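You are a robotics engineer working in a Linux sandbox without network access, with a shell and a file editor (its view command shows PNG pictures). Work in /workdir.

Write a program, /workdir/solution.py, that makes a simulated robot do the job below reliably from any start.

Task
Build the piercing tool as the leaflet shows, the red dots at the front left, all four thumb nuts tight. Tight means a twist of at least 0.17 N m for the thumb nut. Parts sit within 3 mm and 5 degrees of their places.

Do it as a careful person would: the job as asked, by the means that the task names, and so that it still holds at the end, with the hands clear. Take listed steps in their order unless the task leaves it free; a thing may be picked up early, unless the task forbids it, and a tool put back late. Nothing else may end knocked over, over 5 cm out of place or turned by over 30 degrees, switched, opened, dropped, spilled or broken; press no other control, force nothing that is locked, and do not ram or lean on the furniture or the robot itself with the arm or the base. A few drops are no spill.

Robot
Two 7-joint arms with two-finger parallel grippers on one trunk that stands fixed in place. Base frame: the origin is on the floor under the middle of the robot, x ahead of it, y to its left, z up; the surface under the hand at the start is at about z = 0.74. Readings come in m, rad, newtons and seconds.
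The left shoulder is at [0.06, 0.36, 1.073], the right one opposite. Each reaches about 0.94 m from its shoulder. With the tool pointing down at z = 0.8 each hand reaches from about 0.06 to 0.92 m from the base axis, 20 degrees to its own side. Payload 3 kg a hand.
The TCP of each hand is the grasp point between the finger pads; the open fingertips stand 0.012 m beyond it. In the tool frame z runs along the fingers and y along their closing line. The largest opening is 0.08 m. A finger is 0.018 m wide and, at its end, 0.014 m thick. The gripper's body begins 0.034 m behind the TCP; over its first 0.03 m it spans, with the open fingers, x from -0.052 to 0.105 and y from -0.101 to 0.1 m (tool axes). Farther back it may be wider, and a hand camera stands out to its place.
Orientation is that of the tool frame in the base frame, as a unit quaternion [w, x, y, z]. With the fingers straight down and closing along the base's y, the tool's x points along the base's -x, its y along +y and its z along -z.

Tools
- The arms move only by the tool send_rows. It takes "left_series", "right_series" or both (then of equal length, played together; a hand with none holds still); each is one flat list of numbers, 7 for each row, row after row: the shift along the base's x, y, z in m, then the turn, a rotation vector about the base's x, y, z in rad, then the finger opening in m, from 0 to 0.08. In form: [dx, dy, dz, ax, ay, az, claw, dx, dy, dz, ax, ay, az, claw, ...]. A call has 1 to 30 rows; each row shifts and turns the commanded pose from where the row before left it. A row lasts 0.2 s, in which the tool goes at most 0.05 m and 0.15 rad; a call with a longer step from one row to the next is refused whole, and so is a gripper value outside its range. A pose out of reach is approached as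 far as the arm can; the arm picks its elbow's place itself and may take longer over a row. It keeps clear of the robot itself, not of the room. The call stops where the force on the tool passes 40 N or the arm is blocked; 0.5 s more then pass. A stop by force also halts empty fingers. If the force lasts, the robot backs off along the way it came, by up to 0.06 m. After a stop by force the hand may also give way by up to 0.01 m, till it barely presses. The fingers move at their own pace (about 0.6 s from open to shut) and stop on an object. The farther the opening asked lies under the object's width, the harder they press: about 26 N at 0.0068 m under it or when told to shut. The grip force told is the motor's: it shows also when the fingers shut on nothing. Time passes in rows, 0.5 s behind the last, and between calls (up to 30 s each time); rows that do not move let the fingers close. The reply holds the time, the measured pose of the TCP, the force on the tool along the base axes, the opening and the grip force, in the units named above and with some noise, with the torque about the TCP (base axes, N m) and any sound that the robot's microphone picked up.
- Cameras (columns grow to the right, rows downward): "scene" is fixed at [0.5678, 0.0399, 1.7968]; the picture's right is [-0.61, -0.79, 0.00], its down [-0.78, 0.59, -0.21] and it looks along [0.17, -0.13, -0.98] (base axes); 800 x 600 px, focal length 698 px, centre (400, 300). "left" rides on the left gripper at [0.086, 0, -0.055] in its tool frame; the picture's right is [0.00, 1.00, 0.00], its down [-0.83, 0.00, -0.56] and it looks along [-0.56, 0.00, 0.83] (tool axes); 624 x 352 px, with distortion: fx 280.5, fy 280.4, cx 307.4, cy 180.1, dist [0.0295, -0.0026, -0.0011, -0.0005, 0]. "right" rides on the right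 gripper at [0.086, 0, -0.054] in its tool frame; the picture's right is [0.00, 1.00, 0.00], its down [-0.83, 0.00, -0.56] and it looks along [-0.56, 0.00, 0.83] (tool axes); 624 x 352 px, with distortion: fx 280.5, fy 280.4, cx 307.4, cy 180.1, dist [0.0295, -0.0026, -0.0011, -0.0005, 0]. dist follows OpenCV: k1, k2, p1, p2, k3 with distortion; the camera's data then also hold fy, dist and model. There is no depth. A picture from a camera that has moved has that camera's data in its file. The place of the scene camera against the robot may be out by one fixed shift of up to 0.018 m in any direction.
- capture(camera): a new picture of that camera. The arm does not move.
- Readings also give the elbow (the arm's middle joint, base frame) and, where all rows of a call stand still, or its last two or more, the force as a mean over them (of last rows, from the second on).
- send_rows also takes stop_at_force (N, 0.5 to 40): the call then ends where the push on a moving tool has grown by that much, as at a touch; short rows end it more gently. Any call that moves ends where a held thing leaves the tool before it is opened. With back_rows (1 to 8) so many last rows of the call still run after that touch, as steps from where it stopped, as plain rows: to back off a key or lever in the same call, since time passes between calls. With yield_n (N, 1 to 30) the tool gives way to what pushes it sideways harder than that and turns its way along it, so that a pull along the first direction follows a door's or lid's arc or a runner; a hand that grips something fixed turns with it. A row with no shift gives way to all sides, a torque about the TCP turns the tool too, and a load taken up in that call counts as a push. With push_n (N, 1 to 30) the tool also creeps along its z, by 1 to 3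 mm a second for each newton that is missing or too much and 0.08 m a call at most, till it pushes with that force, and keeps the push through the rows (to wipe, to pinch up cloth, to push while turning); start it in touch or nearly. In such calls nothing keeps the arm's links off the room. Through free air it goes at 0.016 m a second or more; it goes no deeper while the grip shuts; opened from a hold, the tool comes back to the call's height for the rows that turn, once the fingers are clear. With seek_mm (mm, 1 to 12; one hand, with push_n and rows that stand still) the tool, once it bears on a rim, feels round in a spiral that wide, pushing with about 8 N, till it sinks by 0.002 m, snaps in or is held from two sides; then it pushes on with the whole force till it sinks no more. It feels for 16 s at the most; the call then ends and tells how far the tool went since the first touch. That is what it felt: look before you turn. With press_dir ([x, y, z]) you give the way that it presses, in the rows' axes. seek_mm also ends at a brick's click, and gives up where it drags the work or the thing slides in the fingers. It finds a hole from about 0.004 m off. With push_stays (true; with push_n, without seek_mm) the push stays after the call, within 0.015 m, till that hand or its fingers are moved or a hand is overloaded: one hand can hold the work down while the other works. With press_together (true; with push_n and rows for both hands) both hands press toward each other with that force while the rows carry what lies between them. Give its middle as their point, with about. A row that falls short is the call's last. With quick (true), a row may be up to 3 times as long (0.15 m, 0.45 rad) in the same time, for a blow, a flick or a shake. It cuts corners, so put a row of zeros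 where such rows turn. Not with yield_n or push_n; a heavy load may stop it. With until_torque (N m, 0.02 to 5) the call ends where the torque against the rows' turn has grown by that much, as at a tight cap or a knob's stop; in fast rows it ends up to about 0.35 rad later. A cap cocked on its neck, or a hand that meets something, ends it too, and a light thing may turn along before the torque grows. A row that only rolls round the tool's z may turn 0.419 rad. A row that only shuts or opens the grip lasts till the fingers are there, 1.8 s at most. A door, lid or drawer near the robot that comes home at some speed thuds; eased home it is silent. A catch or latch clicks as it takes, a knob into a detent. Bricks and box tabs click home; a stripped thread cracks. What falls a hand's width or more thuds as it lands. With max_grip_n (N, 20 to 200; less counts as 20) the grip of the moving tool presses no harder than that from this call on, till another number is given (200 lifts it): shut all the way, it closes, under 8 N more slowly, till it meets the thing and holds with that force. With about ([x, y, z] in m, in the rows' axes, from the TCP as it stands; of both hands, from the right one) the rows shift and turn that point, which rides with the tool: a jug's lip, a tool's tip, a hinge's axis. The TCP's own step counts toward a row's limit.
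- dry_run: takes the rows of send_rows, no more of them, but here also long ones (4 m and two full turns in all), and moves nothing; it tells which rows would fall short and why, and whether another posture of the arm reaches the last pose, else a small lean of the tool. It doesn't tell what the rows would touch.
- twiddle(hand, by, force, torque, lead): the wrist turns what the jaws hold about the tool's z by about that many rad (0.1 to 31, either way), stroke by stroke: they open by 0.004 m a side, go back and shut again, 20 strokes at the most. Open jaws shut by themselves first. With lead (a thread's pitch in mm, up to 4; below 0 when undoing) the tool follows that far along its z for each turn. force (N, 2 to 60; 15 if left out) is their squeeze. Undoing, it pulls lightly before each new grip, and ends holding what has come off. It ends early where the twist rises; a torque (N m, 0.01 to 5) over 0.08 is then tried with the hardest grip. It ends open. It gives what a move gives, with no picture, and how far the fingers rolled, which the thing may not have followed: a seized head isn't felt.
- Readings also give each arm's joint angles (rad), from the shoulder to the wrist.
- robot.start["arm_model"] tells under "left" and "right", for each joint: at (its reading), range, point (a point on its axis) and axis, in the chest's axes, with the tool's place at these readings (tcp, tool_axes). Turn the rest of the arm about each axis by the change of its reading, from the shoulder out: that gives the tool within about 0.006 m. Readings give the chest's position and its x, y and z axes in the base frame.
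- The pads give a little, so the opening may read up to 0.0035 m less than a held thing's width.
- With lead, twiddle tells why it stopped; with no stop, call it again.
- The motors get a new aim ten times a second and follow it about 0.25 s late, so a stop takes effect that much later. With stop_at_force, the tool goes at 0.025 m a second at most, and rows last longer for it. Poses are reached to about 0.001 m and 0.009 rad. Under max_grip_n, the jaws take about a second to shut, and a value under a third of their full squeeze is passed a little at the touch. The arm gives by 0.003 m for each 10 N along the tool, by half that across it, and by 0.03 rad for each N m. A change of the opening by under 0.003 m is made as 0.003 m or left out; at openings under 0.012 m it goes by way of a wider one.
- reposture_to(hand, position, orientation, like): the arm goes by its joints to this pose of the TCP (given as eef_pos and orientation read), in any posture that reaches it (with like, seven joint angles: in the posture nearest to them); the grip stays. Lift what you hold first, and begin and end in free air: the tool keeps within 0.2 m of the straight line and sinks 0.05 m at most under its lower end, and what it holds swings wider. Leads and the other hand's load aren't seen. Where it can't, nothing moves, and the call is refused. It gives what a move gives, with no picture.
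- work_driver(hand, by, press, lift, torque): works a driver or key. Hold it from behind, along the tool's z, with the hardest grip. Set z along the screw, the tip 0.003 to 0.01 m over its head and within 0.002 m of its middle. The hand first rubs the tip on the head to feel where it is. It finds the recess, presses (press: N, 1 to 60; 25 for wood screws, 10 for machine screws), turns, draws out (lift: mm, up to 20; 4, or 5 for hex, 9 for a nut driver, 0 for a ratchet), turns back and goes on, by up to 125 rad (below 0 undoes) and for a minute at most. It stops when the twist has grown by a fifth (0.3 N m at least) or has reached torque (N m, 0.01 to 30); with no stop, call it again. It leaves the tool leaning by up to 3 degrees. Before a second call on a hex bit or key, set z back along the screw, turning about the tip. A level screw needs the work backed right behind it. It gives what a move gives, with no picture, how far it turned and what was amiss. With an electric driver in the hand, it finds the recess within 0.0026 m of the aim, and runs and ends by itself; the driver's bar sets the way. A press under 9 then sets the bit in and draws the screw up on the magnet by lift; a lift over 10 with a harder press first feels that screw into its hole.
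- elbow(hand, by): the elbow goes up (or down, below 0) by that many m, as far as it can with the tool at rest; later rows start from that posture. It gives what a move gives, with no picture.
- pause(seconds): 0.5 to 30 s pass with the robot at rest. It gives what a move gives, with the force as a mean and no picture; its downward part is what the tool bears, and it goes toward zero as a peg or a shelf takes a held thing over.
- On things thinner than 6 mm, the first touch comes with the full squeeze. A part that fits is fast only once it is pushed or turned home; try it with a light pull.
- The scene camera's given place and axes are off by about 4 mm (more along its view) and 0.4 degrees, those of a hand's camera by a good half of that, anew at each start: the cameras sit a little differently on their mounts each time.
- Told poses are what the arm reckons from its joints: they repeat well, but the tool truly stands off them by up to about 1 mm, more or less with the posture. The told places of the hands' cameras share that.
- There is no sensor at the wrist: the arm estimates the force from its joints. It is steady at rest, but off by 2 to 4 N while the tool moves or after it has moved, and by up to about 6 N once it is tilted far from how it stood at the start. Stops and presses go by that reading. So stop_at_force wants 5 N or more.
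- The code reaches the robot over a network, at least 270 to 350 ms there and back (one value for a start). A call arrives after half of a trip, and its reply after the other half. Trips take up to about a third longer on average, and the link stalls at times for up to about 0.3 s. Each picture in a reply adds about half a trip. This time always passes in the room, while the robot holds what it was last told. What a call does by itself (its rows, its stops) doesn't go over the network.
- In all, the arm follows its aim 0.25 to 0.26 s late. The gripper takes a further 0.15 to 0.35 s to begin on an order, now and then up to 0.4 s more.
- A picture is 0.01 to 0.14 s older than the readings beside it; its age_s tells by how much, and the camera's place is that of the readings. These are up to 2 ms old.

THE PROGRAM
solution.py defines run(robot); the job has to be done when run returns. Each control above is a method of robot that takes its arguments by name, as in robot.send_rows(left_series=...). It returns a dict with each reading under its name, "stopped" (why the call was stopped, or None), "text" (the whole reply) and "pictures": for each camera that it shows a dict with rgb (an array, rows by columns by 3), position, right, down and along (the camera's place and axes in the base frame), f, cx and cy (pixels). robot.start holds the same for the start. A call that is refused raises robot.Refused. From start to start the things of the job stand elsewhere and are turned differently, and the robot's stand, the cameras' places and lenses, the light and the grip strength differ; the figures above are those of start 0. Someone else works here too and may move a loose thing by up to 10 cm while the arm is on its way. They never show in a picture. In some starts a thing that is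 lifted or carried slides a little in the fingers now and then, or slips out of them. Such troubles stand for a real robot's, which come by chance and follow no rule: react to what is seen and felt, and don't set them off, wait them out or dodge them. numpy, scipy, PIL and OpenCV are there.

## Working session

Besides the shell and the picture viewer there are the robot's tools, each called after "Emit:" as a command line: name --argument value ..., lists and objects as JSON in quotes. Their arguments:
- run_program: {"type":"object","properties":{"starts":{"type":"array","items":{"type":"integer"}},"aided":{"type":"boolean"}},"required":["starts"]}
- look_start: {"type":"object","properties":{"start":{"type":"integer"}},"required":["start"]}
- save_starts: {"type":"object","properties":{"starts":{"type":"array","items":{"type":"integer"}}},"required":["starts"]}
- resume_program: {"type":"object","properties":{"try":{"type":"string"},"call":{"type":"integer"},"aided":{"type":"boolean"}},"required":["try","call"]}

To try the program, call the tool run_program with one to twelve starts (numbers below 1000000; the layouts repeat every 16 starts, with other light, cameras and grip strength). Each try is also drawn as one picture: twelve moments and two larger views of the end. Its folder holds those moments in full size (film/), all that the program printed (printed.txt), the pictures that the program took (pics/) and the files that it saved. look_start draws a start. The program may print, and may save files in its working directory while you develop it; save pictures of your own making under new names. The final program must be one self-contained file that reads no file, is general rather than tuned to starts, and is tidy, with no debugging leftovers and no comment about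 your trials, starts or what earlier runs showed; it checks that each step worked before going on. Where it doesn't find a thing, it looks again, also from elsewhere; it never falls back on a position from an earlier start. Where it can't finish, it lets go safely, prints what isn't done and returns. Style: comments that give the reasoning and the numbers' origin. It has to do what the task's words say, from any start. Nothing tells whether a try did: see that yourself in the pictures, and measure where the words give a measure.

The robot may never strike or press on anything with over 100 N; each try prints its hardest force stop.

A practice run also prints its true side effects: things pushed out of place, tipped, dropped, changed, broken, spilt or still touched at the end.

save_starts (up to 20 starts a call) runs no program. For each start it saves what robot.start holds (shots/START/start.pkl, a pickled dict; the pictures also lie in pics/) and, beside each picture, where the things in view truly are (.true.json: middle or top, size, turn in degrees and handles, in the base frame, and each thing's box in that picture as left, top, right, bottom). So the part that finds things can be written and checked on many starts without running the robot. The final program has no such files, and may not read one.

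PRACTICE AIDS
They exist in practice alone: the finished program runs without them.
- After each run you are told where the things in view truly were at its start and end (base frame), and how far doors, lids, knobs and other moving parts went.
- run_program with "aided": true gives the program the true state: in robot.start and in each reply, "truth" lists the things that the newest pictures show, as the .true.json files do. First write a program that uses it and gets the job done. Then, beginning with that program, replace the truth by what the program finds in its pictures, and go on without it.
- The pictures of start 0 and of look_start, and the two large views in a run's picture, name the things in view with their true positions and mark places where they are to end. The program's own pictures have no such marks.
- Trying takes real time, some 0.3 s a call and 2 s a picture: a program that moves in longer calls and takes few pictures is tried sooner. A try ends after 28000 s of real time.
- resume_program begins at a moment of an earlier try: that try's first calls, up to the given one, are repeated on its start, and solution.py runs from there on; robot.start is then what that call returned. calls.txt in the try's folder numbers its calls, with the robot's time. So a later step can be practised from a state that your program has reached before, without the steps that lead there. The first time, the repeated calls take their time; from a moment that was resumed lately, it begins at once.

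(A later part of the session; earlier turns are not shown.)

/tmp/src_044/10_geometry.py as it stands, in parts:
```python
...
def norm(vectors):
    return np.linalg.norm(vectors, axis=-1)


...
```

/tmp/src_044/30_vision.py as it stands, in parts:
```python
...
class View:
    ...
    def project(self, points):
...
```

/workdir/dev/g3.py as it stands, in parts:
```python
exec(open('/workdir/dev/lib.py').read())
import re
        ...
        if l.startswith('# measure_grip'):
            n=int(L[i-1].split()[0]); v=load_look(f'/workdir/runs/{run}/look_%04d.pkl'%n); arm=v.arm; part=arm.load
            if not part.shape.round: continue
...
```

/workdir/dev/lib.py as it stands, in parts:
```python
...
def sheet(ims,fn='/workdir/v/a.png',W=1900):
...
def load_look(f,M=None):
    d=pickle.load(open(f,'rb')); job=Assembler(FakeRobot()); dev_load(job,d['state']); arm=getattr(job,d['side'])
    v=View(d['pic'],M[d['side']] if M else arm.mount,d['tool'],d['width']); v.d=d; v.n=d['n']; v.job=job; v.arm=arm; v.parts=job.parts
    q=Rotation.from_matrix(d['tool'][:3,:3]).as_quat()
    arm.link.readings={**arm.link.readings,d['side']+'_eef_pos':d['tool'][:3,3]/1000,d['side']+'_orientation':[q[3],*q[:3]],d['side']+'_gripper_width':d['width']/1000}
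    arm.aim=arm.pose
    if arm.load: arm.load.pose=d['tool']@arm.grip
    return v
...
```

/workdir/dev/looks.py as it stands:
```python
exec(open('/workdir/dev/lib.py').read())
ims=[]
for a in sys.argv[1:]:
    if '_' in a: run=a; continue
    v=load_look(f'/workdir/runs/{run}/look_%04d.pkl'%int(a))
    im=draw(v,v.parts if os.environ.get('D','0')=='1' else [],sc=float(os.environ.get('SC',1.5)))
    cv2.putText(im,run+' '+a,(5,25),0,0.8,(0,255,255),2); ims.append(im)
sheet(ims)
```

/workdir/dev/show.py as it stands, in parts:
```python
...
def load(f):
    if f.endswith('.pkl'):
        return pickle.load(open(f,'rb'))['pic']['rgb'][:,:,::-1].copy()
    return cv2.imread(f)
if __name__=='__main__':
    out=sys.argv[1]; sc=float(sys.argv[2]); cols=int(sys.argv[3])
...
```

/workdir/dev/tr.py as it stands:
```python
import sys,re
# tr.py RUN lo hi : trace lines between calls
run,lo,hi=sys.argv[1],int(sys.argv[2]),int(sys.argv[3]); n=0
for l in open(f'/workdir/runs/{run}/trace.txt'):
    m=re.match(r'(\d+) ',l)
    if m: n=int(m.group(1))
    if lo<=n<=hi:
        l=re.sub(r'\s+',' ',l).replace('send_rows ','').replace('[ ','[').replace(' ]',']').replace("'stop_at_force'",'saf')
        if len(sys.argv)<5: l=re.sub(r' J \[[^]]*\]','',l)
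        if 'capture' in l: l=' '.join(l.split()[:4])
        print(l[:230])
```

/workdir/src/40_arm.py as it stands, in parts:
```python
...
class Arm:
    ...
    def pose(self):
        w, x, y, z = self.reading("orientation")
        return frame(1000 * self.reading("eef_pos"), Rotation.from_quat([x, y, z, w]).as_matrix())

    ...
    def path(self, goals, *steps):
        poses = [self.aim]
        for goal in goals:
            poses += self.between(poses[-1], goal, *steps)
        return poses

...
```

```bash
cd /workdir && for r in 80 84 86 85; do echo == $r; cat runs/048_start$r/printed.txt | head -50; awk '/^[0-9]/{n=$1} /^# (free|rake|drag|set_up|SETBACK|install)/{print n,$0}' runs/048_start$r/trace.txt | head -60; done
```

```text
== 80
setback: the thumb nut does not show where it should be
in place: die plate
setback: what was held has slipped out
setback: what was held has slipped out
setback: the small die button does not show on its seat
setback: the small die button does not show where it should be
setback: the small die button does not show on its seat
STOP 719 stopped in row 12 (left hand): the force on the tool passed its limit at 40 N (the readings are from after the
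setback: the fingers met something on the way to the small die button
setback: the fingers met something on the way to the small die button
setback: the small die button does not show on its seat
eight attempts have failed; not done: small die button, medium die button, large die button, left spacer, right spacer, stripper plate, lower left thumb nut, lower right thumb nut, left die spring, right die spring, punch holder, small punch, medium punch, large punch, backing plate, upper left thumb nut, upper right thumb nut
46 # free ['medium die button', ''] real 381
65 # free ['thumb nut', ''] real 411
85 # free ['thumb nut', ''] real 436
104 # free ['thumb nut', ''] real 454
132 # SETBACK the thumb nut does not show where it should be
246 # install ['die plate'] real 679
246 # free ['die plate'] real 679
246 # drag ['right', 'die plate', '', ''] real 683
262 # free ['die plate'] real 706
300 # install ['small die button'] real 766
309 # SETBACK what was held has slipped out
362 # install ['small die button'] real 843
362 # free ['small die button'] real 843
362 # set_up ['small die button', ''] real 843
393 # SETBACK what was held has slipped out
449 # install ['small die button'] real 952
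468 # SETBACK the small die button does not show on its seat
527 # install ['small die button'] real 1078
527 # free ['small die button', ''] real 1078
527 # set_up ['small die button', ''] real 1078
562 # SETBACK the small die button does not show where it should be
618 # install ['small die button'] real 1203
618 # free ['small die button'] real 1203
618 # set_up ['small die button', ''] real 1203
660 # SETBACK the small die button does not show on its seat
712 # install ['small die button'] real 1338
712 # free ['small die button', ''] real 1338
712 # set_up ['small die button', ''] real 1338
719 # SETBACK the fingers met something on the way to the small die button
771 # install ['small die button'] real 1428
771 # free ['small die button', ''] real 1428
771 # set_up ['small die button', ''] real 1428
779 # SETBACK the fingers met something on the way to the small die button
832 # install ['small die button'] real 1511
832 # free ['small die button', ''] real 1511
886 # SETBACK the small die button does not show on its seat
886 # SETBACK eight attempts have failed
== 84
in place: die plate
in place: small die button
setback: the medium die button does not show where it should be
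in place: medium die button
in place: large die button
setback: the left spacer does not show on its seat
setback: the left spacer does not go onto its seat
setback: the left spacer does not go onto its seat
setback: the left spacer does not go onto its seat
setback: the left spacer does not go onto its seat
setback: the left spacer does not go onto its seat
setback: the left spacer does not go onto its seat
setback: the left spacer does not go onto its seat
eight attempts have failed; not done: left spacer, right spacer, stripper plate, lower left thumb nut, lower right thumb nut, left die spring, right die spring, punch holder, small punch, medium punch, large punch, backing plate, upper left thumb nut, upper right thumb nut
48 # free ['thumb nut', ''] real 375
68 # free ['thumb nut', ''] real 411
88 # free ['thumb nut', ''] real 432
143 # free ['medium die button', ''] real 516
162 # free ['large die button', ''] real 541
194 # install ['die plate'] real 587
194 # free ['die plate'] real 587
194 # free ['stripper plate', ''] real 599
215 # drag ['right', 'die plate', '', ''] real 633
250 # install ['small die button'] real 687
294 # install ['medium die button'] real 745
306 # SETBACK the medium die button does not show where it should be
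360 # install ['medium die button'] real 832
405 # install ['large die button'] real 911
441 # install ['left spacer'] real 964
462 # SETBACK the left spacer does not show on its seat
518 # install ['left spacer'] real 1069
564 # SETBACK the left spacer does not go onto its seat
625 # install ['left spacer'] real 1284
667 # SETBACK the left spacer does not go onto its seat
730 # install ['left spacer'] real 1483
773 # SETBACK the left spacer does not go onto its seat
835 # install ['left spacer'] real 1666
877 # SETBACK the left spacer does not go onto its seat
942 # install ['left spacer'] real 1862
983 # SETBACK the left spacer does not go onto its seat
1049 # install ['left spacer'] real 2064
1092 # SETBACK the left spacer does not go onto its seat
1153 # install ['left spacer'] real 2257
1195 # SETBACK the left spacer does not go onto its seat
1195 # SETBACK eight attempts have failed
== 86
setback: the fingers met something on the way to the die plate
setback: no hand can get at the die plate
setback: no hand can get at the die plate
setback: no hand can get at the die plate
setback: no hand can get at the die plate
setback: no hand can get at the die plate
setback: no hand can get at the die plate
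setback: no hand can get at the die plate
eight attempts have failed; not done: die plate, small die button, medium die button, large die button, left spacer, right spacer, stripper plate, lower left thumb nut, lower right thumb nut, left die spring, right die spring, punch holder, small punch, medium punch, large punch, backing plate, upper left thumb nut, upper right thumb nut
46 # free ['large die button', ''] real 382
67 # free ['thumb nut', ''] real 413
89 # free ['spacer', ''] real 438
157 # free ['spacer', ''] real 534
190 # install ['die plate'] real 573
190 # free ['die plate'] real 573
190 # free ['stripper plate', ''] real 585
209 # drag ['right', 'die plate', '', ''] real 618
241 # SETBACK the fingers met something on the way to the die plate
298 # install ['die plate'] real 737
298 # free ['die plate'] real 737
318 # free ['die plate'] real 778
318 # SETBACK no hand can get at the die plate
373 # install ['die plate'] real 847
373 # free ['die plate'] real 847
373 # SETBACK no hand can get at the die plate
430 # install ['die plate'] real 926
430 # free ['die plate'] real 926
430 # SETBACK no hand can get at the die plate
484 # install ['die plate'] real 1000
484 # free ['die plate'] real 1000
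484 # SETBACK no hand can get at the die plate
538 # install ['die plate'] real 1073
538 # free ['die plate'] real 1073
538 # SETBACK no hand can get at the die plate
590 # install ['die plate'] real 1145
590 # free ['die plate'] real 1145
590 # SETBACK no hand can get at the die plate
651 # install ['die plate'] real 1226
651 # free ['die plate'] real 1226
651 # SETBACK no hand can get at the die plate
651 # SETBACK eight attempts have failed
== 85
setback: what was held has slipped out
setback: what was held has slipped out
in place: die plate
in place: small die button
in place: medium die button
in place: large die button
in place: left spacer
in place: right spacer
in place: stripper plate
in place: lower left thumb nut
in place: lower right thumb nut
in place: left die spring
in place: right die spring
in place: punch holder
setback: what was held has slipped out
setback: the small punch does not go onto its seat
setback: the small punch does not show where it should be
setback: the small punch does not show where it should be
setback: the small punch does not show where it should be
setback: the small punch does not show where it should be
in place: small punch
in place: medium punch
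in place: large punch
in place: backing plate
in place: upper left thumb nut
in place: upper right thumb nut
51 # free ['large die button', ''] real 391
69 # free ['thumb nut', ''] real 423
88 # free ['thumb nut', ''] real 448
107 # free ['spacer', ''] real 467
175 # free ['small die button', ''] real 583
195 # free ['medium die button', ''] real 609
225 # install ['die plate'] real 645
225 # free ['die plate'] real 645
225 # drag ['right', 'die plate', '', ''] real 650
242 # free ['die plate'] real 678
251 # SETBACK what was held has slipped out
252 # SETBACK what was held has slipped out
306 # install ['die plate'] real 761
306 # free ['die plate'] real 761
344 # install ['small die button'] real 830
382 # install ['medium die button'] real 893
421 # install ['large die button'] real 948
457 # install ['left spacer'] real 997
476 # install ['right spacer'] real 1020
496 # install ['stripper plate'] real 1048
514 # install ['lower left thumb nut'] real 1081
563 # install ['lower right thumb nut'] real 1252
612 # install ['left die spring'] real 1415
632 # install ['right die spring'] real 1483
666 # install ['punch holder'] real 1569
666 # free ['punch holder'] real 1569
706 # install ['small punch'] real 1670
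715 # SETBACK what was held has slipped out
770 # install ['small punch'] real 1748
811 # SETBACK the small punch does not go onto its seat
829 # SETBACK the small punch does not show where it should be
886 # install ['small punch'] real 2182
886 # free ['small punch'] real 2182
886 # set_up ['small punch', ''] real 2182
886 # rake ['small punch'] real 2182
887 # drag ['left', 'small punch', '', ''] real 2199
911 # SETBACK the small punch does not show where it should be
966 # install ['small punch'] real 2287
966 # free ['small punch'] real 2287
966 # set_up ['small punch', ''] real 2287
989 # free ['small punch'] real 2322
989 # set_up ['small punch', ''] real 2322
1017 # SETBACK the small punch does not show where it should be
1071 # install ['small punch'] real 2414
1071 # free ['small punch'] real 2414
1071 # set_up ['small punch', ''] real 2414
1106 # SETBACK the small punch does not show where it should be
1159 # install ['small punch'] real 2530
1159 # free ['small punch'] real 2530
1159 # set_up ['small punch', ''] real 2530
1181 # free ['small punch'] real 2560
1181 # set_up ['small punch', ''] real 2560
1222 # install ['medium punch'] real 2605
1240 # install ['large punch'] real 2629
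1259 # install ['backing plate'] real 2656
1279 # install ['upper left thumb nut'] real 2684
1328 # install ['upper right thumb nut'] real 2939
```

```bash
cd /workdir && python3 dev/tr.py 048_start80 300 312; echo ...; python3 dev/tr.py 048_start80 362 395;  echo ...; python3 dev/tr.py 048_start80 449 470
```

```text
300 574.6 capture r
# shows_on ['die plate', '', '', ''] real 766 
# support die plate [0.73 0.85] [697.21 -48.67 764.77] 
# seen True 
# install ['small die button'] real 766 
# choose ['small die button'] real 766 
# chose left [677.86 185.56 751.] tilt 12 
# take ['left', 'small die button', ''] real 767 
301 579.8 r 16 [-297.1 -401.9 243.5] 53.9 -> [398.3 -449.2 1049.6] F [0.8, 2.5, 0.8] w 53.9 0.0 
302 585.4 l 23 [277.86 -264.44 -227.] 80.0 -> [679.1 185. 822.2] F [-1.5, 3.2, 1.5] w 79.9 0.1 
303 587.3 l 3 [-1.24 0.56 -27.59] 80.0 {saf: 15} -> [678.4 186.3 794.8] F [0.4, 0.2, 0.4] w 79.9 0.0 
304 587.3 capture l
# support small die button [0.8 0.12] [677.71 185.3 740.] 
305 589.2 l 1 [0. 0. 0.] 23.0 -> [678.4 186.1 795.] F [0.5, 0.2, 0.5] w 23.2 0.0 
306 591.8 l 9 [-0.15 -0.26 -30.] 23.0 {saf: 10} -> [678.1 185.4 764.5] F [1.1, 0.8, 1.3] w 23.2 0.1 
307 593.2 l 1 [0. 0. 0.] 0.0 -> [678. 185.4 764.6] F [0.9, 0.7, 1.6] w 13.0 28.3 
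308 594.6 l 3 [0. 0. 15.] 0.0 -> [678.2 185.8 779.2] F [0.6, 2.1, 1.0] w 13.0 28.0 
309 596.5 l 5 [0. 0. 112.99] 0.0 -> [677.5 186.3 891.6] F [0.3, 1.3, 0.3] w 0.0 21.0 stopped in row 5 (left hand): the held thing left the tool; the commanded pose is now the measured one {'heard': 'thud'} 
# SETBACK what was held has slipped out 
# let_go ['left'] real 779 
310 597.7 l 1 [0. 0. 0.] 10.0 -> [677.6 186.3 891.8] F [0.9, 0.6, 1.3] w 10.0 0.1 
311 598.9 l 2 [0. 0. 8.4] 10.0 -> [677.4 185.7 900.3] F [1.8, 2.3, 0.9] w 10.0 0.1 
# let_go ['right'] real 780 
312 600.3 r 1 [0. 0. 0.] 63.9 -> [398.9 -449.1 1049.8] F [0.5, 0.5, -0.2] w 63.8 0.1 
...
362 676.5 capture l
# install ['small die button'] real 843 
# choose ['small die button'] real 843 
# free ['small die button'] real 843 
# set_up ['small die button', ''] real 843 
# move_fallen ['small die button', '', ''] real 843 
363 676.5 dry_run l 6 [-136.11 103.45 -123.97] 80.0 -> [795.7 108.4 932.5] F [0.4, 2.2, 1.6] w 79.7 0.0 {'every row is in reach': ''} 
364 676.5 dry_run l 12 [-130.55 110.93 -123.35] 80.0 -> [795.7 108.4 932.5] F [0.4, 2.2, 1.6] w 79.7 0.0 {'every row is in reach': ''} 
# take ['left', 'small die button', ''] real 850 
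365 699.8 l 21 [-136.11 103.45 -108.79] 80.0 -> [659.1 211. 823.1] F [0.6, 2.1, 2.0] w 79.7 0.1 
366 701.2 l 2 [0. 0. -15.18] 80.0 {saf: 15} -> [659.2 210.7 807.8] F [0.1, 0.5, 1.5] w 79.7 0.0 
367 701.2 capture l
# support small die button [0.61 0.] [670.39 198.57 746.38] 
# support small die button [0.61 0.] [670.38 198.56 746.38] 
# support small die button [0.61 0.] [670.41 198.58 746.38] 
# support small die button [0.3 0.12] [664.91 203.7 746.38] 
# support small die button [0.35 0.12] [665.9 203.36 746.38] 
# support small die button [0.24 0.12] [664.86 203.69 746.38] 
# support small die button [0.36 0.12] [665.92 203.39 746.38] 
368 703.3 l 1 [0. 0. 0.] 23.0 -> [659.1 210.8 807.6] F [0.2, 0.2, 1.4] w 23.2 0.0 
369 706.9 l 14 [1.42 -1.41 -50.] 23.0 {saf: 10} -> [660.6 209.5 757.1] F [0.2, 1.3, 2.3] w 23.2 0.0 
370 707.9 l 1 [0.27 0.65 0.72] 23.0 -> [660.7 210.5 758.6] F [1.4, 2.1, 1.7] w 23.2 0.1 
371 709.3 l 1 [0. 0. 0.] 0.0 -> [660.6 210.5 758.4] F [1.5, 1.9, 1.7] w 12.8 27.5 
372 710.7 l 3 [0. 0. 15.] 0.0 -> [660.8 210.5 772.9] F [0.2, 0.6, 1.5] w 12.8 27.8 
# put_down ['left', '', ''] real 858 
373 711.8 l 1 [0. 0. 18.17] 0.0 -> [660.7 210.3 791.1] F [-0.3, 1.3, -0.5] w 12.8 27.9 
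374 716.0 l 17 [4.38 9.29 0.] 0.0 -> [665.6 219.3 790.9] F [-0.2, 1.3, 0.7] w 12.8 27.9 
375 717.6 l 2 [0. 0. -20.] 0.0 {saf: 15} -> [666.2 219. 771.] F [-1.2, 1.9, 0.7] w 12.8 28.4 
376 717.6 capture l
# measure_grip ['left', ''] real 865 
# support small die button [0.2 0.5] [662.05 211.63 759.12] 
# support small die button [0.42 0.62] [662.05 211.63 751.57] 
# support small die button [0.46 0.54] [662.14 211.91 750.93] 
# grip change [-2.03 0.06 1.36] [0.02 0.9 0.04] 
377 720.3 l 7 [-0.22 -0.56 -10.95] 0.0 {saf: 6} -> [665.7 218.5 760.] F [0.5, 0.5, 2.7] w 12.8 28.2 
378 721.9 l 1 [0. 0. 0.] 22.8 -> [665.8 218.6 760.1] F [0.6, 0.6, 3.0] w 22.8 0.1 
379 723.5 l 4 [0. 0. 25.] 22.8 -> [665.9 218.5 785.4] F [-0.8, 1.0, 1.1] w 22.8 0.0 
380 724.7 l 2 [0. 0. 47.96] 22.8 -> [665.5 218.5 832.3] F [0.7, 1.0, 1.2] w 22.8 0.0 
381 727.0 l 7 [-4.45 -9.21 0.] 80.0 -> [661.4 209.2 832.8] F [-1.2, 2.7, 1.3] w 79.4 0.0 
382 728.2 l 1 [0. 0. -10.] 80.0 {saf: 15} -> [661.3 209.5 823.1] F [-0.7, 1.2, 1.4] w 79.4 0.0 
383 728.2 capture l
# support small die button [0.78 0.92] [662.15 213.02 740.] 
# support small die button [0.76 0.92] [662.11 213. 740.] 
# support small die button [0.8 0.92] [662.04 213.07 740.] 
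# support small die button [0.77 0.92] [662.07 213.01 740.] 
# support small die button [0.77 0.92] [662.06 213. 740.] 
# support small die button [0.77 0.92] [662.1 213.04 740.] 
# support small die button [0.78 0.92] [662.11 213.01 740.] 
384 732.8 l 12 [-260.58 240.32 227.] 80.0 -> [401.4 449.3 1049.8] F [0.0, 1.7, 1.8] w 79.4 0.0 
385 734.9 reposture_to l 1 [0. 0. 0.] 0.0 {'like': [0.269, -0.082, 0.122, 2.255, 0.012, 0.969, 0.384], 'position': [0.4014, 0.4493, 1.0498], 'orientation': [0.0, 0.0, 1.0, 0.0]} -> [401.3 449.2 1049.9] F [-0.3, 0.5, 0.5] w 79.4 0.
# chose left [662.04 213.07 751.] tilt 0 
# take ['left', 'small die button', ''] real 876 
386 738.3 l 10 [260.74 -236.13 -226.9] 80.0 -> [662.2 212.9 823.5] F [0.1, 1.6, 2.5] w 79.4 0.0 
387 740.3 l 3 [0. 0. -30.] 80.0 {saf: 15} -> [662. 213. 793.4] F [-0.9, 1.1, 1.4] w 79.4 0.1 
388 740.3 capture l
# support small die button [0.7 0.92] [662.43 211.85 740.] 
389 742.4 l 1 [0. 0. 0.] 23.0 -> [661.8 213.2 792.8] F [-1.0, 1.5, 1.4] w 23.3 0.0 
390 745.0 l 9 [0.39 -1.22 -30.] 23.0 {saf: 10} -> [662.8 211.8 763.1] F [-1.0, 2.5, 1.6] w 23.3 0.1 
391 746.2 l 1 [0. 0. 0.] 0.0 -> [662.8 211.7 763.2] F [-0.7, 2.6, 1.4] w 13.0 27.8 
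392 747.6 l 3 [0. 0. 15.] 0.0 -> [662.8 211.8 777.4] F [-0.9, 2.0, 1.8] w 13.0 28.4 
393 749.4 l 5 [0. 0. 113.2] 0.0 -> [662.2 211.7 882.3] F [1.1, 1.4, 1.0] w 0.0 20.4 stopped in row 5 (left hand): the held thing left the tool; the commanded pose is now the measured one 
# SETBACK what was held has slipped out 
# let_go ['left'] real 885 
394 750.8 l 1 [0. 0. 0.] 10.0 -> [662.2 211.7 882.2] F [0.1, 1.7, 0.7] w 10.0 0.0 
395 752.2 l 3 [0. 0. 17.7] 10.0 -> [662.1 211.8 899.5] F [0.3, 1.6, 1.9] w 10.0 0.0 
# let_go ['right'] real 886 
...
449 830.0 capture l
# install ['small die button'] real 952 
# choose ['small die button'] real 952 
# chose left [712.88 234.56 751.] tilt 0 
# take ['left', 'small die button', ''] real 952 
450 853.8 l 20 [-98.21 99.41 -133.79] 80.0 -> [713.6 236.3 822.5] F [0.1, 0.4, 1.4] w 80.0 0.1 
451 855.7 l 3 [-0.72 -1.74 -29.5] 80.0 {saf: 15} -> [712.7 233.7 792.6] F [-1.2, 0.9, 1.7] w 80.0 0.1 
452 855.7 capture l
# support small die button [0.59 0.92] [713.3 233.84 740.] 
453 857.6 l 1 [0. 0. 0.] 23.0 -> [712.8 233.8 792.8] F [-1.1, 1.2, 1.8] w 23.0 0.1 
454 860.2 l 9 [0.42 -0.73 -30.] 23.0 {saf: 10} -> [713.8 233.2 763.4] F [0.3, 0.7, 0.9] w 23.0 0.0 
455 861.4 l 1 [-0.5 0.64 -0.4] 23.0 -> [712.9 233.3 762.4] F [0.6, 0.6, 1.1] w 23.0 0.1 
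456 862.8 l 1 [0. 0. 0.] 0.0 -> [712.9 233.5 762.3] F [0.5, 0.6, 1.2] w 13.0 27.9 
457 864.1 l 3 [0. 0. 15.] 0.0 -> [712.5 233.9 777.2] F [1.1, 1.8, 0.5] w 13.0 28.4 
458 866.1 l 5 [0. 0. 112.3] 0.0 -> [712.4 233.7 889.5] F [-0.4, 1.5, 0.2] w 13.0 28.1 
459 869.1 l 11 [-16.47 -256.26 0.] 0.0 -> [696.7 -22.2 889.7] F [0.4, 1.9, 1.8] w 13.0 28.0 
460 873.1 l 7 [0. 0. -80.] 0.0 {saf: 15} -> [696. -22.7 809.7] F [-0.3, 1.9, 0.8] w 13.0 28.1 
461 873.1 capture l
# measure_grip ['left', ''] real 974 
# support small die button [0.58 0.65] [696.21 -22.86 788.05] 
# support small die button [0.11 0.62] [696.21 -22.86 782.61] 
# support small die button [0.75 0.65] [696.55 -23.55 787.54] 
# grip change [-0.76 0.09 -0.13] [0.08 -0.06 -0.] 
# sight_tool [''] real 974 
# support bolster [0.7 0.57] [696.85 -49.03 740.12] 
462 874.7 l 1 [-0.53 0.11 -2.] 0.0 -> [695.8 -22.6 808.3] F [0.3, 0.6, 0.7] w 13.0 28.4 
463 875.7 l 1 [0.5 0.29 -4.] 0.0 -> [696.2 -22.6 804.4] F [0.6, 1.0, 0.4] w 13.0 27.7 
464 877.5 l 7 [0. 0. -13.] 0.0 {saf: 6} -> [696.9 -23.3 801.1] F [1.2, 0.4, 0.5] w 13.0 27.8 stopped in row 5 (left hand): the force on the tool changed by as much as was asked; the commanded pose now li 
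465 890.1 l 1 [0. 0. 0.] 0.0 {'push_n': 8, 'seek_mm': 2.5, 'press_dir': [0, 0, -1]} -> [698.1 -24.7 794.9] F [1.9, -0.6, 1.6] w 13.1 27.9 stopped in row 1 (left hand): it sank and bears again, or is held from two sides; the comman
466 891.5 l 1 [0. 0. 0.] 23.1 -> [698. -24.7 794.8] F [0.0, 0.6, 1.9] w 23.2 0.0 
467 893.1 l 4 [0. 0. 25.] 23.1 -> [698.2 -24.9 819.7] F [-1.7, 1.7, 0.6] w 23.2 0.1 
468 893.1 capture l
# shows_on ['small die button', '', '', ''] real 998 
# support small die button [0.22 0.85] [696.82 -22.93 771.58] 
# seen False 
# SETBACK the small die button does not show on its seat 
# let_go ['left'] real 998 
469 895.0 l 1 [0. 0. 0.] 33.2 -> [698.1 -25. 819.6] F [-1.7, 1.8, 1.0] w 33.1 0.2 
470 898.0 l 11 [0. 0. 80.3] 33.2 -> [698.2 -24.8 900.5] F [0.4, 0.7, -0.4] w 33.1 0.1 
# let_go ['right'] real 1000 
```

```bash
cd /workdir && cat > dev/tru.py <<'E'
# tru.py RUN pattern lo hi : true place of things in the looks
import sys,glob,pickle,numpy as np
run,pat,lo,hi=sys.argv[1],sys.argv[2],int(sys.argv[3]),int(sys.argv[4]); last={}
for f in sorted(glob.glob(f'/workdir/runs/{run}/look_*.pkl')):
    n=int(f[-8:-4])
    if lo<=n<=hi:
        d=pickle.load(open(f,'rb')); t=d['truth']
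        if isinstance(t,dict): t=[x for v in t.values() for x in (v if isinstance(v,list) else [v])]
        for x in t or []:
            if pat in x['name']:
                s={k:(np.round(np.array(v)*1000).astype(int).tolist() if k in('middle','top','size') else v) for k,v in x.items() if k not in('box','boxes','name','handles')}
                if last.get(x['name'])!=s: print(n,x['name'],s); last[x['name']]=s
E
python3 - <<'E'
import pickle
d=pickle.load(open('/workdir/runs/048_start80/look_0003.pkl','rb')); print(d['truth'][:2] if isinstance(d['truth'],list) else d['truth'].keys()); print([x['name'] for x in d['truth']])
E
```

```text
[{'name': 'bolster', 'centre': [0.793, -0.109, 0.796], 'size': [0.236, 0.084, 0.112], 'yaw': -82.0, 'tilt': 0, 'foot_top_z': [0.74, 0.852]}, {'name': 'die plate', 'centre': [0.901, -0.27, 0.747], 'size': [0.126, 0.044, 0.014], 'yaw': -92.0, 'tilt': 0, 'foot_top_z': [0.74, 0.754]}]
['bolster', 'die plate', 'small die button', 'small punch', 'medium die button', 'medium punch', 'large die button', 'large punch', 'spacer', 'spacer', 'stripper plate', 'die spring', 'die spring', 'punch holder', 'backing plate', 'thumb nut']
```

```bash
cd /workdir && cat > dev/tru.py <<'E'
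# tru.py RUN pattern lo hi : true place of things in the looks
import sys,glob,pickle,numpy as np
run,pat,lo,hi=sys.argv[1],sys.argv[2],int(sys.argv[3]),int(sys.argv[4]); last=None
for f in sorted(glob.glob(f'/workdir/runs/{run}/look_*.pkl')):
    n=int(f[-8:-4])
    if lo<=n<=hi:
        t=pickle.load(open(f,'rb'))['truth']
        s=[(x['name'],np.round(np.array(x['centre'])*1000).astype(int).tolist(),x.get('yaw'),x.get('tilt')) for x in t or [] if any(p in x['name'] for p in pat.split(','))]
        if s and s!=last: print(n,s); last=s
E
python3 dev/tru.py 048_start80 "small die" 300 900; python3 dev/tr.py 048_start80 527 563 | grep -v support; D=1 python3 dev/looks.py 048_start80 461 468 660 886
```

```text
300 [('small die button', [678, 186, 751], -86.0, 0)]
318 [('small die button', [662, 208, 747], -142.0, 90)]
376 [('small die button', [661, 211, 765], 25.0, 12)]
383 [('small die button', [662, 213, 751], 26.0, 0)]
402 [('small die button', [713, 234, 751], -160.0, 180)]
461 [('small die button', [696, -22, 799], 170.0, 179)]
468 [('small die button', [698, -24, 786], 169.0, 168)]
542 [('small die button', [650, 190, 764], -177.0, 105)]
549 [('small die button', [651, 191, 747], 174.0, 90)]
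633 [('small die button', [649, 192, 763], 56.0, 168)]
640 [('small die button', [648, 194, 751], 54.0, 180)]
653 [('small die button', [697, -22, 799], 44.0, 180)]
660 [('small die button', [696, -23, 786], 46.0, 180)]
845 [('small die button', [610, -42, 758], 15.0, 179)]
852 [('small die button', [610, -42, 751], 15.0, 180)]
865 [('small die button', [697, -22, 799], 35.0, 180)]
876 [('small die button', [696, -21, 800], 33.0, 158)]
886 [('small die button', [698, -26, 787], 33.0, 161)]
527 987.1 capture l
# install ['small die button'] real 1078 
# free ['small die button', ''] real 1078 
# set_up ['small die button', ''] real 1078 
# move_fallen ['small die button', '', ''] real 1078 
528 987.1 dry_run l 8 [-97.27 -189.93 -84.97] 80.0 -> [792.7 162.2 931.5] F [-1.4, 2.0, 1.2] w 79.6 0.2 {'every row is in reach': ''} 
529 987.1 dry_run l 13 [-141.29 38.58 -123.35] 80.0 -> [792.7 162.2 931.5] F [-1.4, 2.0, 1.2] w 79.6 0.2 {'every row is in reach': ''} 
# take ['left', 'small die button', ''] real 1088 
530 1023.2 l 30 [-94.13 -183.8 -62.87] 80.0 -> [698.9 -21.3 869.] F [0.8, 2.3, 0.1] w 79.6 0.0 
531 1024.4 l 1 [-3.14 -6.13 -2.1] 80.0 -> [696.7 -27.1 866.5] F [-1.7, 1.7, 1.2] w 79.6 0.0 
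532 1026.1 l 2 [-1.59 -1.13 -19.68] 80.0 {saf: 15} -> [695.3 -28.2 846.] F [0.3, 2.1, 0.6] w 79.6 0.0 
533 1026.1 capture l
534 1028.5 l 1 [0. 0. 0.] 23.0 -> [695. -28.4 847.] F [-0.1, 2.4, 1.0] w 23.5 0.0 
535 1032.1 l 14 [-0.42 0.89 -50.] 23.0 {saf: 10} -> [694. -27.5 796.6] F [0.3, 0.4, -0.1] w 23.5 0.1 
536 1033.1 l 1 [0.69 0.16 0.22] 23.0 -> [695.1 -27.8 796.6] F [-0.4, 0.4, 0.8] w 23.5 0.0 
537 1034.5 l 1 [0. 0. 0.] 0.0 -> [694.3 -26.7 796.2] F [-2.3, 2.7, 0.6] w 13.0 27.8 
538 1035.9 l 3 [0. 0. 15.] 0.0 -> [694.9 -27. 812.5] F [1.0, 0.6, 0.9] w 13.0 28.2 
# put_down ['left', '', ''] real 1099 
539 1037.6 l 4 [0. 0. 78.31] 0.0 -> [694.2 -27.6 890.9] F [-0.7, 1.6, -0.8] w 13.0 27.7 
540 1041.0 l 12 [-43.66 227.05 0.] 0.0 -> [651.8 199.5 890.3] F [1.0, 1.3, 1.1] w 13.0 28.2 
541 1046.5 l 10 [0. 0. -120.] 0.0 {saf: 15} -> [651.3 199.4 770.2] F [0.7, 1.0, 0.8] w 13.0 28.4 
542 1046.5 capture l
# measure_grip ['left', ''] real 1108 
# grip change [0. 0. 0.] [0. 0. 0.] 
543 1049.5 l 8 [0. 0. -13.5] 0.0 {saf: 6} -> [651.3 199.4 756.3] F [-0.5, -0.8, 1.2] w 13.0 28.5 
544 1050.9 l 1 [0. 0. 0.] 23.0 -> [651.3 199.4 756.4] F [-0.7, -0.8, 1.4] w 22.9 0.1 
545 1052.5 l 4 [0. 0. 25.] 23.0 -> [651.3 199.6 781.5] F [-1.2, 1.1, 1.9] w 22.9 0.0 
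546 1053.9 l 3 [0. 0. 51.37] 23.0 -> [651.2 199.6 832.6] F [1.4, 1.2, 2.1] w 22.9 0.0 
547 1056.1 l 7 [-0.75 -10. 0.] 80.0 -> [650.6 190.1 833.2] F [0.3, 0.8, -0.3] w 80.0 0.0 
548 1057.5 l 2 [0. 0. -15.] 80.0 {saf: 15} -> [651. 189.6 817.8] F [-0.4, 0.9, 0.7] w 80.0 0.0 
549 1057.5 capture l
550 1061.9 l 15 [-250.29 260.29 232.] 80.0 -> [399.3 450.6 1048.6] F [-0.1, 2.2, 1.9] w 80.0 0.0 
551 1063.5 reposture_to l 1 [0. 0. 0.] 0.0 {'like': [0.269, -0.082, 0.122, 2.255, 0.012, 0.969, 0.384], 'position': [0.3993, 0.4506, 1.0486], 'orientation': [0.0, 0.002, 1.0, -0.001]} -> [399.3 450.8 1048.8] F [1.0, 1.2, 1.9] w 80
# choose ['small die button'] real 1117 
# chose left [650.66 188.52 751.] tilt 0 
# take ['left', 'small die button', ''] real 1118 
552 1067.7 l 10 [251.36 -262.28 -225.8] 80.0 -> [650.2 189.1 823.] F [-0.8, 1.3, 0.8] w 80.0 0.1 
553 1070.4 l 3 [0. 0. -30.] 80.0 {saf: 15} -> [650.3 188.4 792.5] F [-0.2, 1.2, 0.7] w 80.0 0.0 
554 1070.4 capture l
555 1072.1 l 2 [0. 0. 40.] 80.0 -> [650. 188.5 832.6] F [0.4, 2.4, 1.2] w 80.0 0.0 
556 1075.7 l 13 [0. 0. 0.] 80.0 -> [650.4 189.1 832.4] F [-1.9, 1.0, -0.5] w 80.0 0.0 
557 1078.1 l 4 [0. 0. -40.] 80.0 {saf: 15} -> [650.2 188.3 792.6] F [0.6, 0.8, 1.3] w 80.0 0.1 
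558 1078.1 capture l
559 1079.8 l 2 [0. 0. 40.] 80.0 -> [650.3 188.7 831.8] F [1.9, 0.9, 0.4] w 80.0 0.1 
560 1085.6 l 25 [0. 0. 0.] 80.0 -> [650.8 188.7 833.2] F [-1.0, 2.5, -0.7] w 80.0 0.1 
561 1088.0 l 4 [0. 0. -40.] 80.0 {saf: 15} -> [650.1 189.1 793.2] F [0.3, 0.7, 1.6] w 80.0 0.0 
562 1088.0 capture l
# SETBACK the small die button does not show where it should be 
# let_go ['left'] real 1130 
563 1089.6 l 1 [0. 0. 0.] 80.0 -> [650. 189.1 793.3] F [0.6, 0.7, 1.4] w 80.0 0.1 
```

View /workdir/v/a.png

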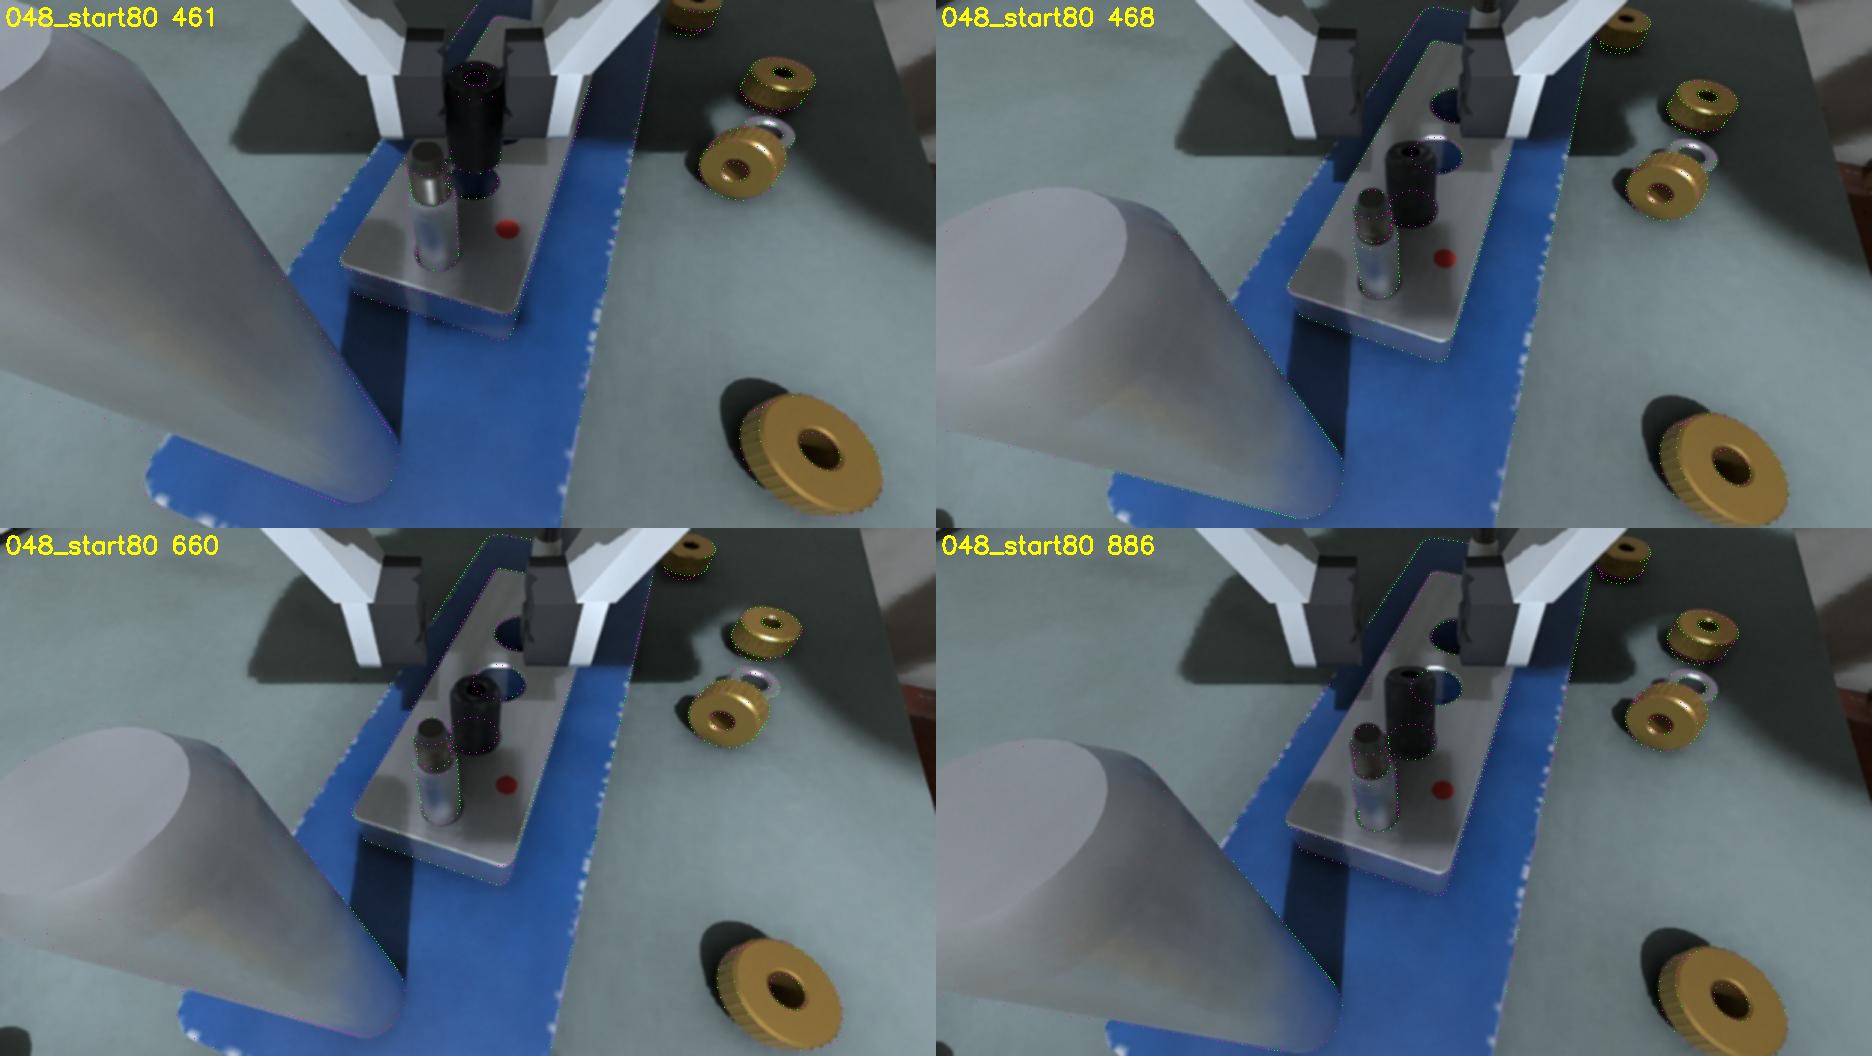

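```bash
cd /workdir && cat > dev/z1.py <<'E'
# z1.py RUN name n... : zoomed crops round the true place of a thing
exec(open('/workdir/dev/lib.py').read())
def zoom(v,name,r=22,sc=6,gamma=0.5):
    out=[]
    for x in v.d['truth']:
        if x['name']==name:
            c=np.array(x['centre'])*1000; uv=v.project(c[None])[0]; d=norm(c-v.pose[:3,3]); k=r*280/d
            M=np.array([[-k/150,0,uv[0]+k],[0,-k/150,uv[1]+k]])
            im=cv2.warpAffine(v.d['pic']['rgb'][...,::-1].copy(),M,(300,300),flags=cv2.INTER_CUBIC|cv2.WARP_INVERSE_MAP)
            im=(255*(im/255)**gamma).astype(np.uint8)
            cv2.putText(im,'%d t%s'%(v.n,x['tilt']),(3,18),0,0.6,(0,255,255),2); out.append(im)
    return out
if __name__=='__main__':
    ims=[]
    for a in sys.argv[1:]:
        if '_start' in a: run=a
        elif not a.isdigit(): name=a
        else: ims+=zoom(load_look(f'/workdir/runs/{run}/look_%04d.pkl'%int(a)),name,r=float(os.environ.get('R',22)))
    sheet(ims,W=1800)
E
python3 dev/z1.py 048_start80 "small die button" 304 367 376 383 388 452 461 468 533 542 549 554 558 562 633 640 653 660; ls pics start0/pics v | head -60
```

```text
pics:

start0/pics:
000_left.json
000_left.png
000_right.json
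000_right.png
000_scene.json
000_scene.png

v:
a.png
b.png
c.png
lay_all.png
leaf.png
o1.txt
o2.txt
scene0.png
scene1.png
scene2.png
scene3.png
```

View /workdir/v/a.png

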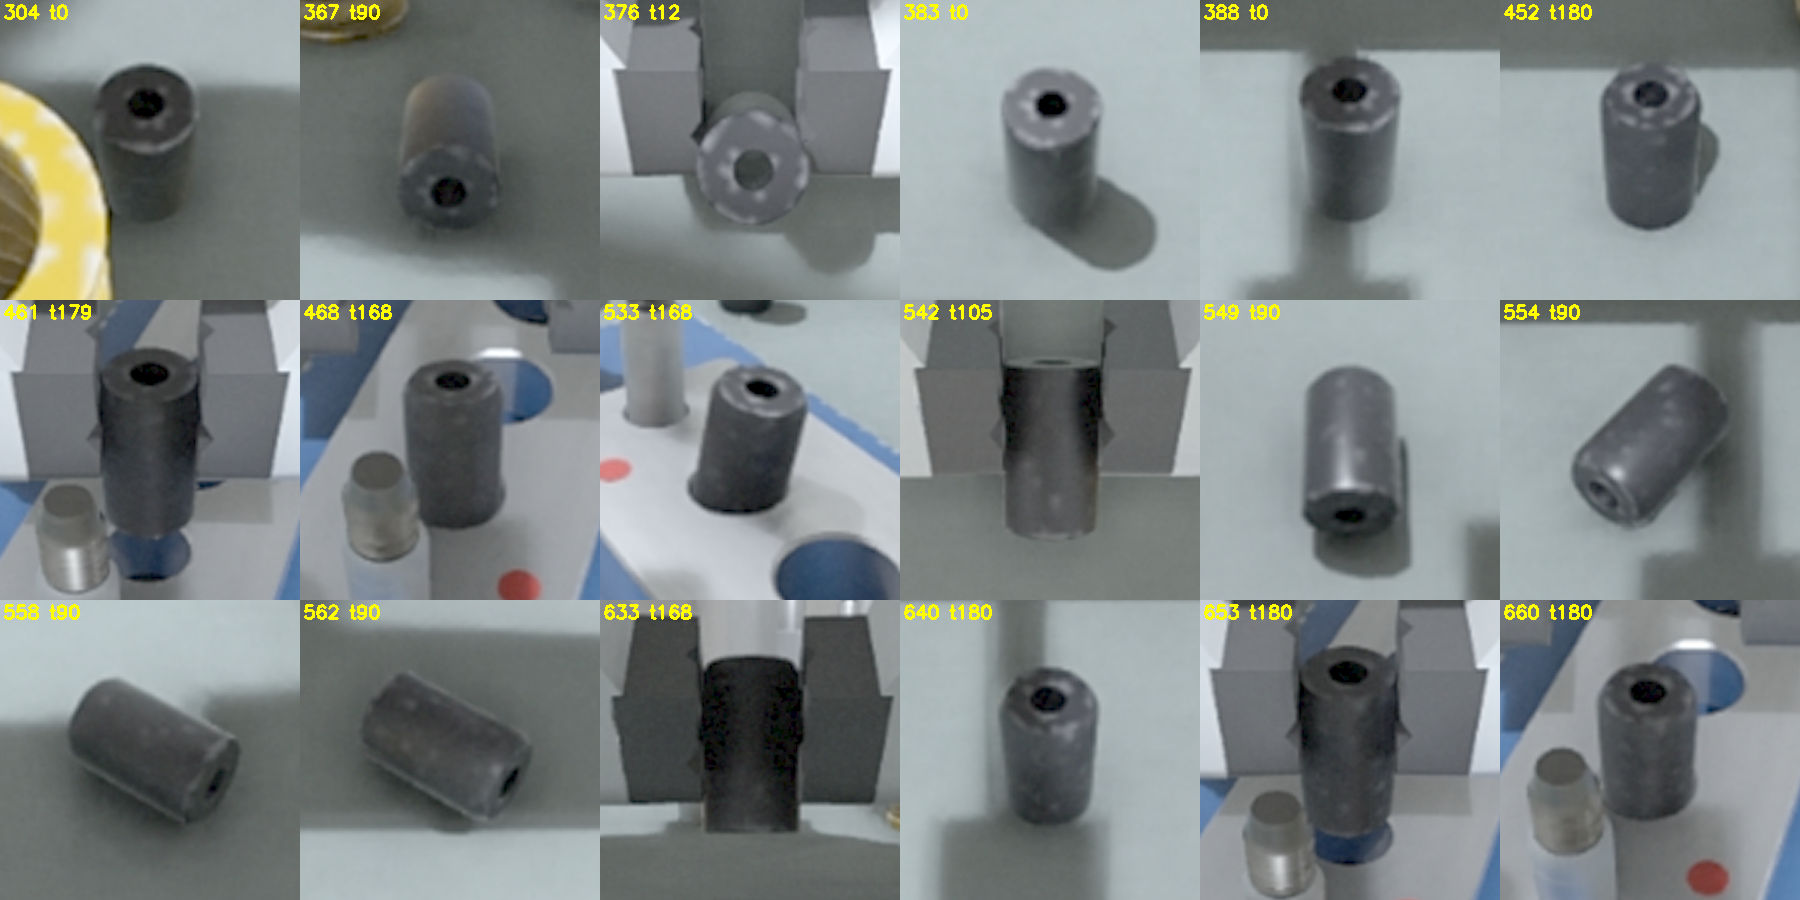

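```bash
cd /workdir && cat > dev/ix.py <<'E'
# index of all looks: run, n, side, tool, truth -> dev/index.pkl
import glob,pickle,os,numpy as np
fn='/workdir/dev/index.pkl'; ix=pickle.load(open(fn,'rb')) if os.path.exists(fn) else {}
for f in sorted(glob.glob('/workdir/runs/*/look_*.pkl')):
    k=(f.split('/')[-2],int(f[-8:-4]))
    if k not in ix:
        d=pickle.load(open(f,'rb')); s=pickle.loads(d['state'])
        ix[k]=dict(side=d['side'],tool=d['tool'],width=d['width'],built=s['built'],load=[None if a[1] is None else s['parts'][a[1]][0] for a in s['arms']],truth=[(x['name'],np.array(x['centre'])*1000,x['yaw'],x['tilt']) for x in d['truth'] or []])
ix={k:v for k,v in ix.items() if os.path.exists('/workdir/runs/'+k[0])}
pickle.dump(ix,open(fn,'wb')); print(len(ix))
E
time python3 dev/ix.py; du -sh runs; df -h /workdir | tail -1; python3 - <<'E'
import pickle,numpy as np,collections
ix=pickle.load(open('/workdir/dev/index.pkl','rb')); o=collections.defaultdict(list)
for (run,n),d in ix.items():
    for nm,c,y,t in d['truth']:
        if t>25 and np.linalg.norm(c-d['tool'][:3,3])<90: o[run,nm].append(f'{n}:{t}')
for k,v in o.items(): print(k,' '.join(v))
E
```

```text
7046
6.0G	runs
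/dev/vda        252G  7.5G   74G  10% /
('041_start65', 'small die button') 420:90 484:90 493:90 500:90 507:90 519:167 539:179 546:176 575:180 582:180 612:180 619:180 650:180 656:180 676:180 689:180 697:180 708:180 717:180 746:180
('041_start67', 'die spring') 643:90 666:90 674:179 681:180 685:180 693:179 702:180
('044_start79', 'thumb nut') 559:180 619:180 629:180 637:180 666:180
('045_start74', 'spacer') 17:91 65:91
('046_start74', 'thumb nut') 55:52 59:52 63:52
('046_start74', 'spacer') 303:91
('047_start74', 'spacer') 28:91 40:91
('048_start80', 'small die button') 367:90 452:180 461:179 468:168 533:168 542:105 549:90 554:90 558:90 562:90 624:90 633:168 640:180 645:180 653:180 660:180 717:180 777:180 835:180 845:179 852:180 856:180 865:180 876:158 886:161
('048_start83', 'medium die button') 388:90 397:90 404:90 411:90 479:90
('048_start85', 'small punch') 804:26 815:28 821:84 825:84 829:84 890:84 903:85 911:85 971:85 980:85 987:85 994:85 1009:84 1013:84 1017:84 1077:84 1093:84 1097:84 1101:84 1106:84 1164:84 1172:81 1179:84 1186:84
('048_start87', 'spacer') 511:180 520:180 528:180 540:180 547:180 608:180 616:180 645:180 769:180 999:180
('048_start87', 'die spring') 734:90
real	0m5.311s
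user	0m1.548s
sys	0m2.060s
```

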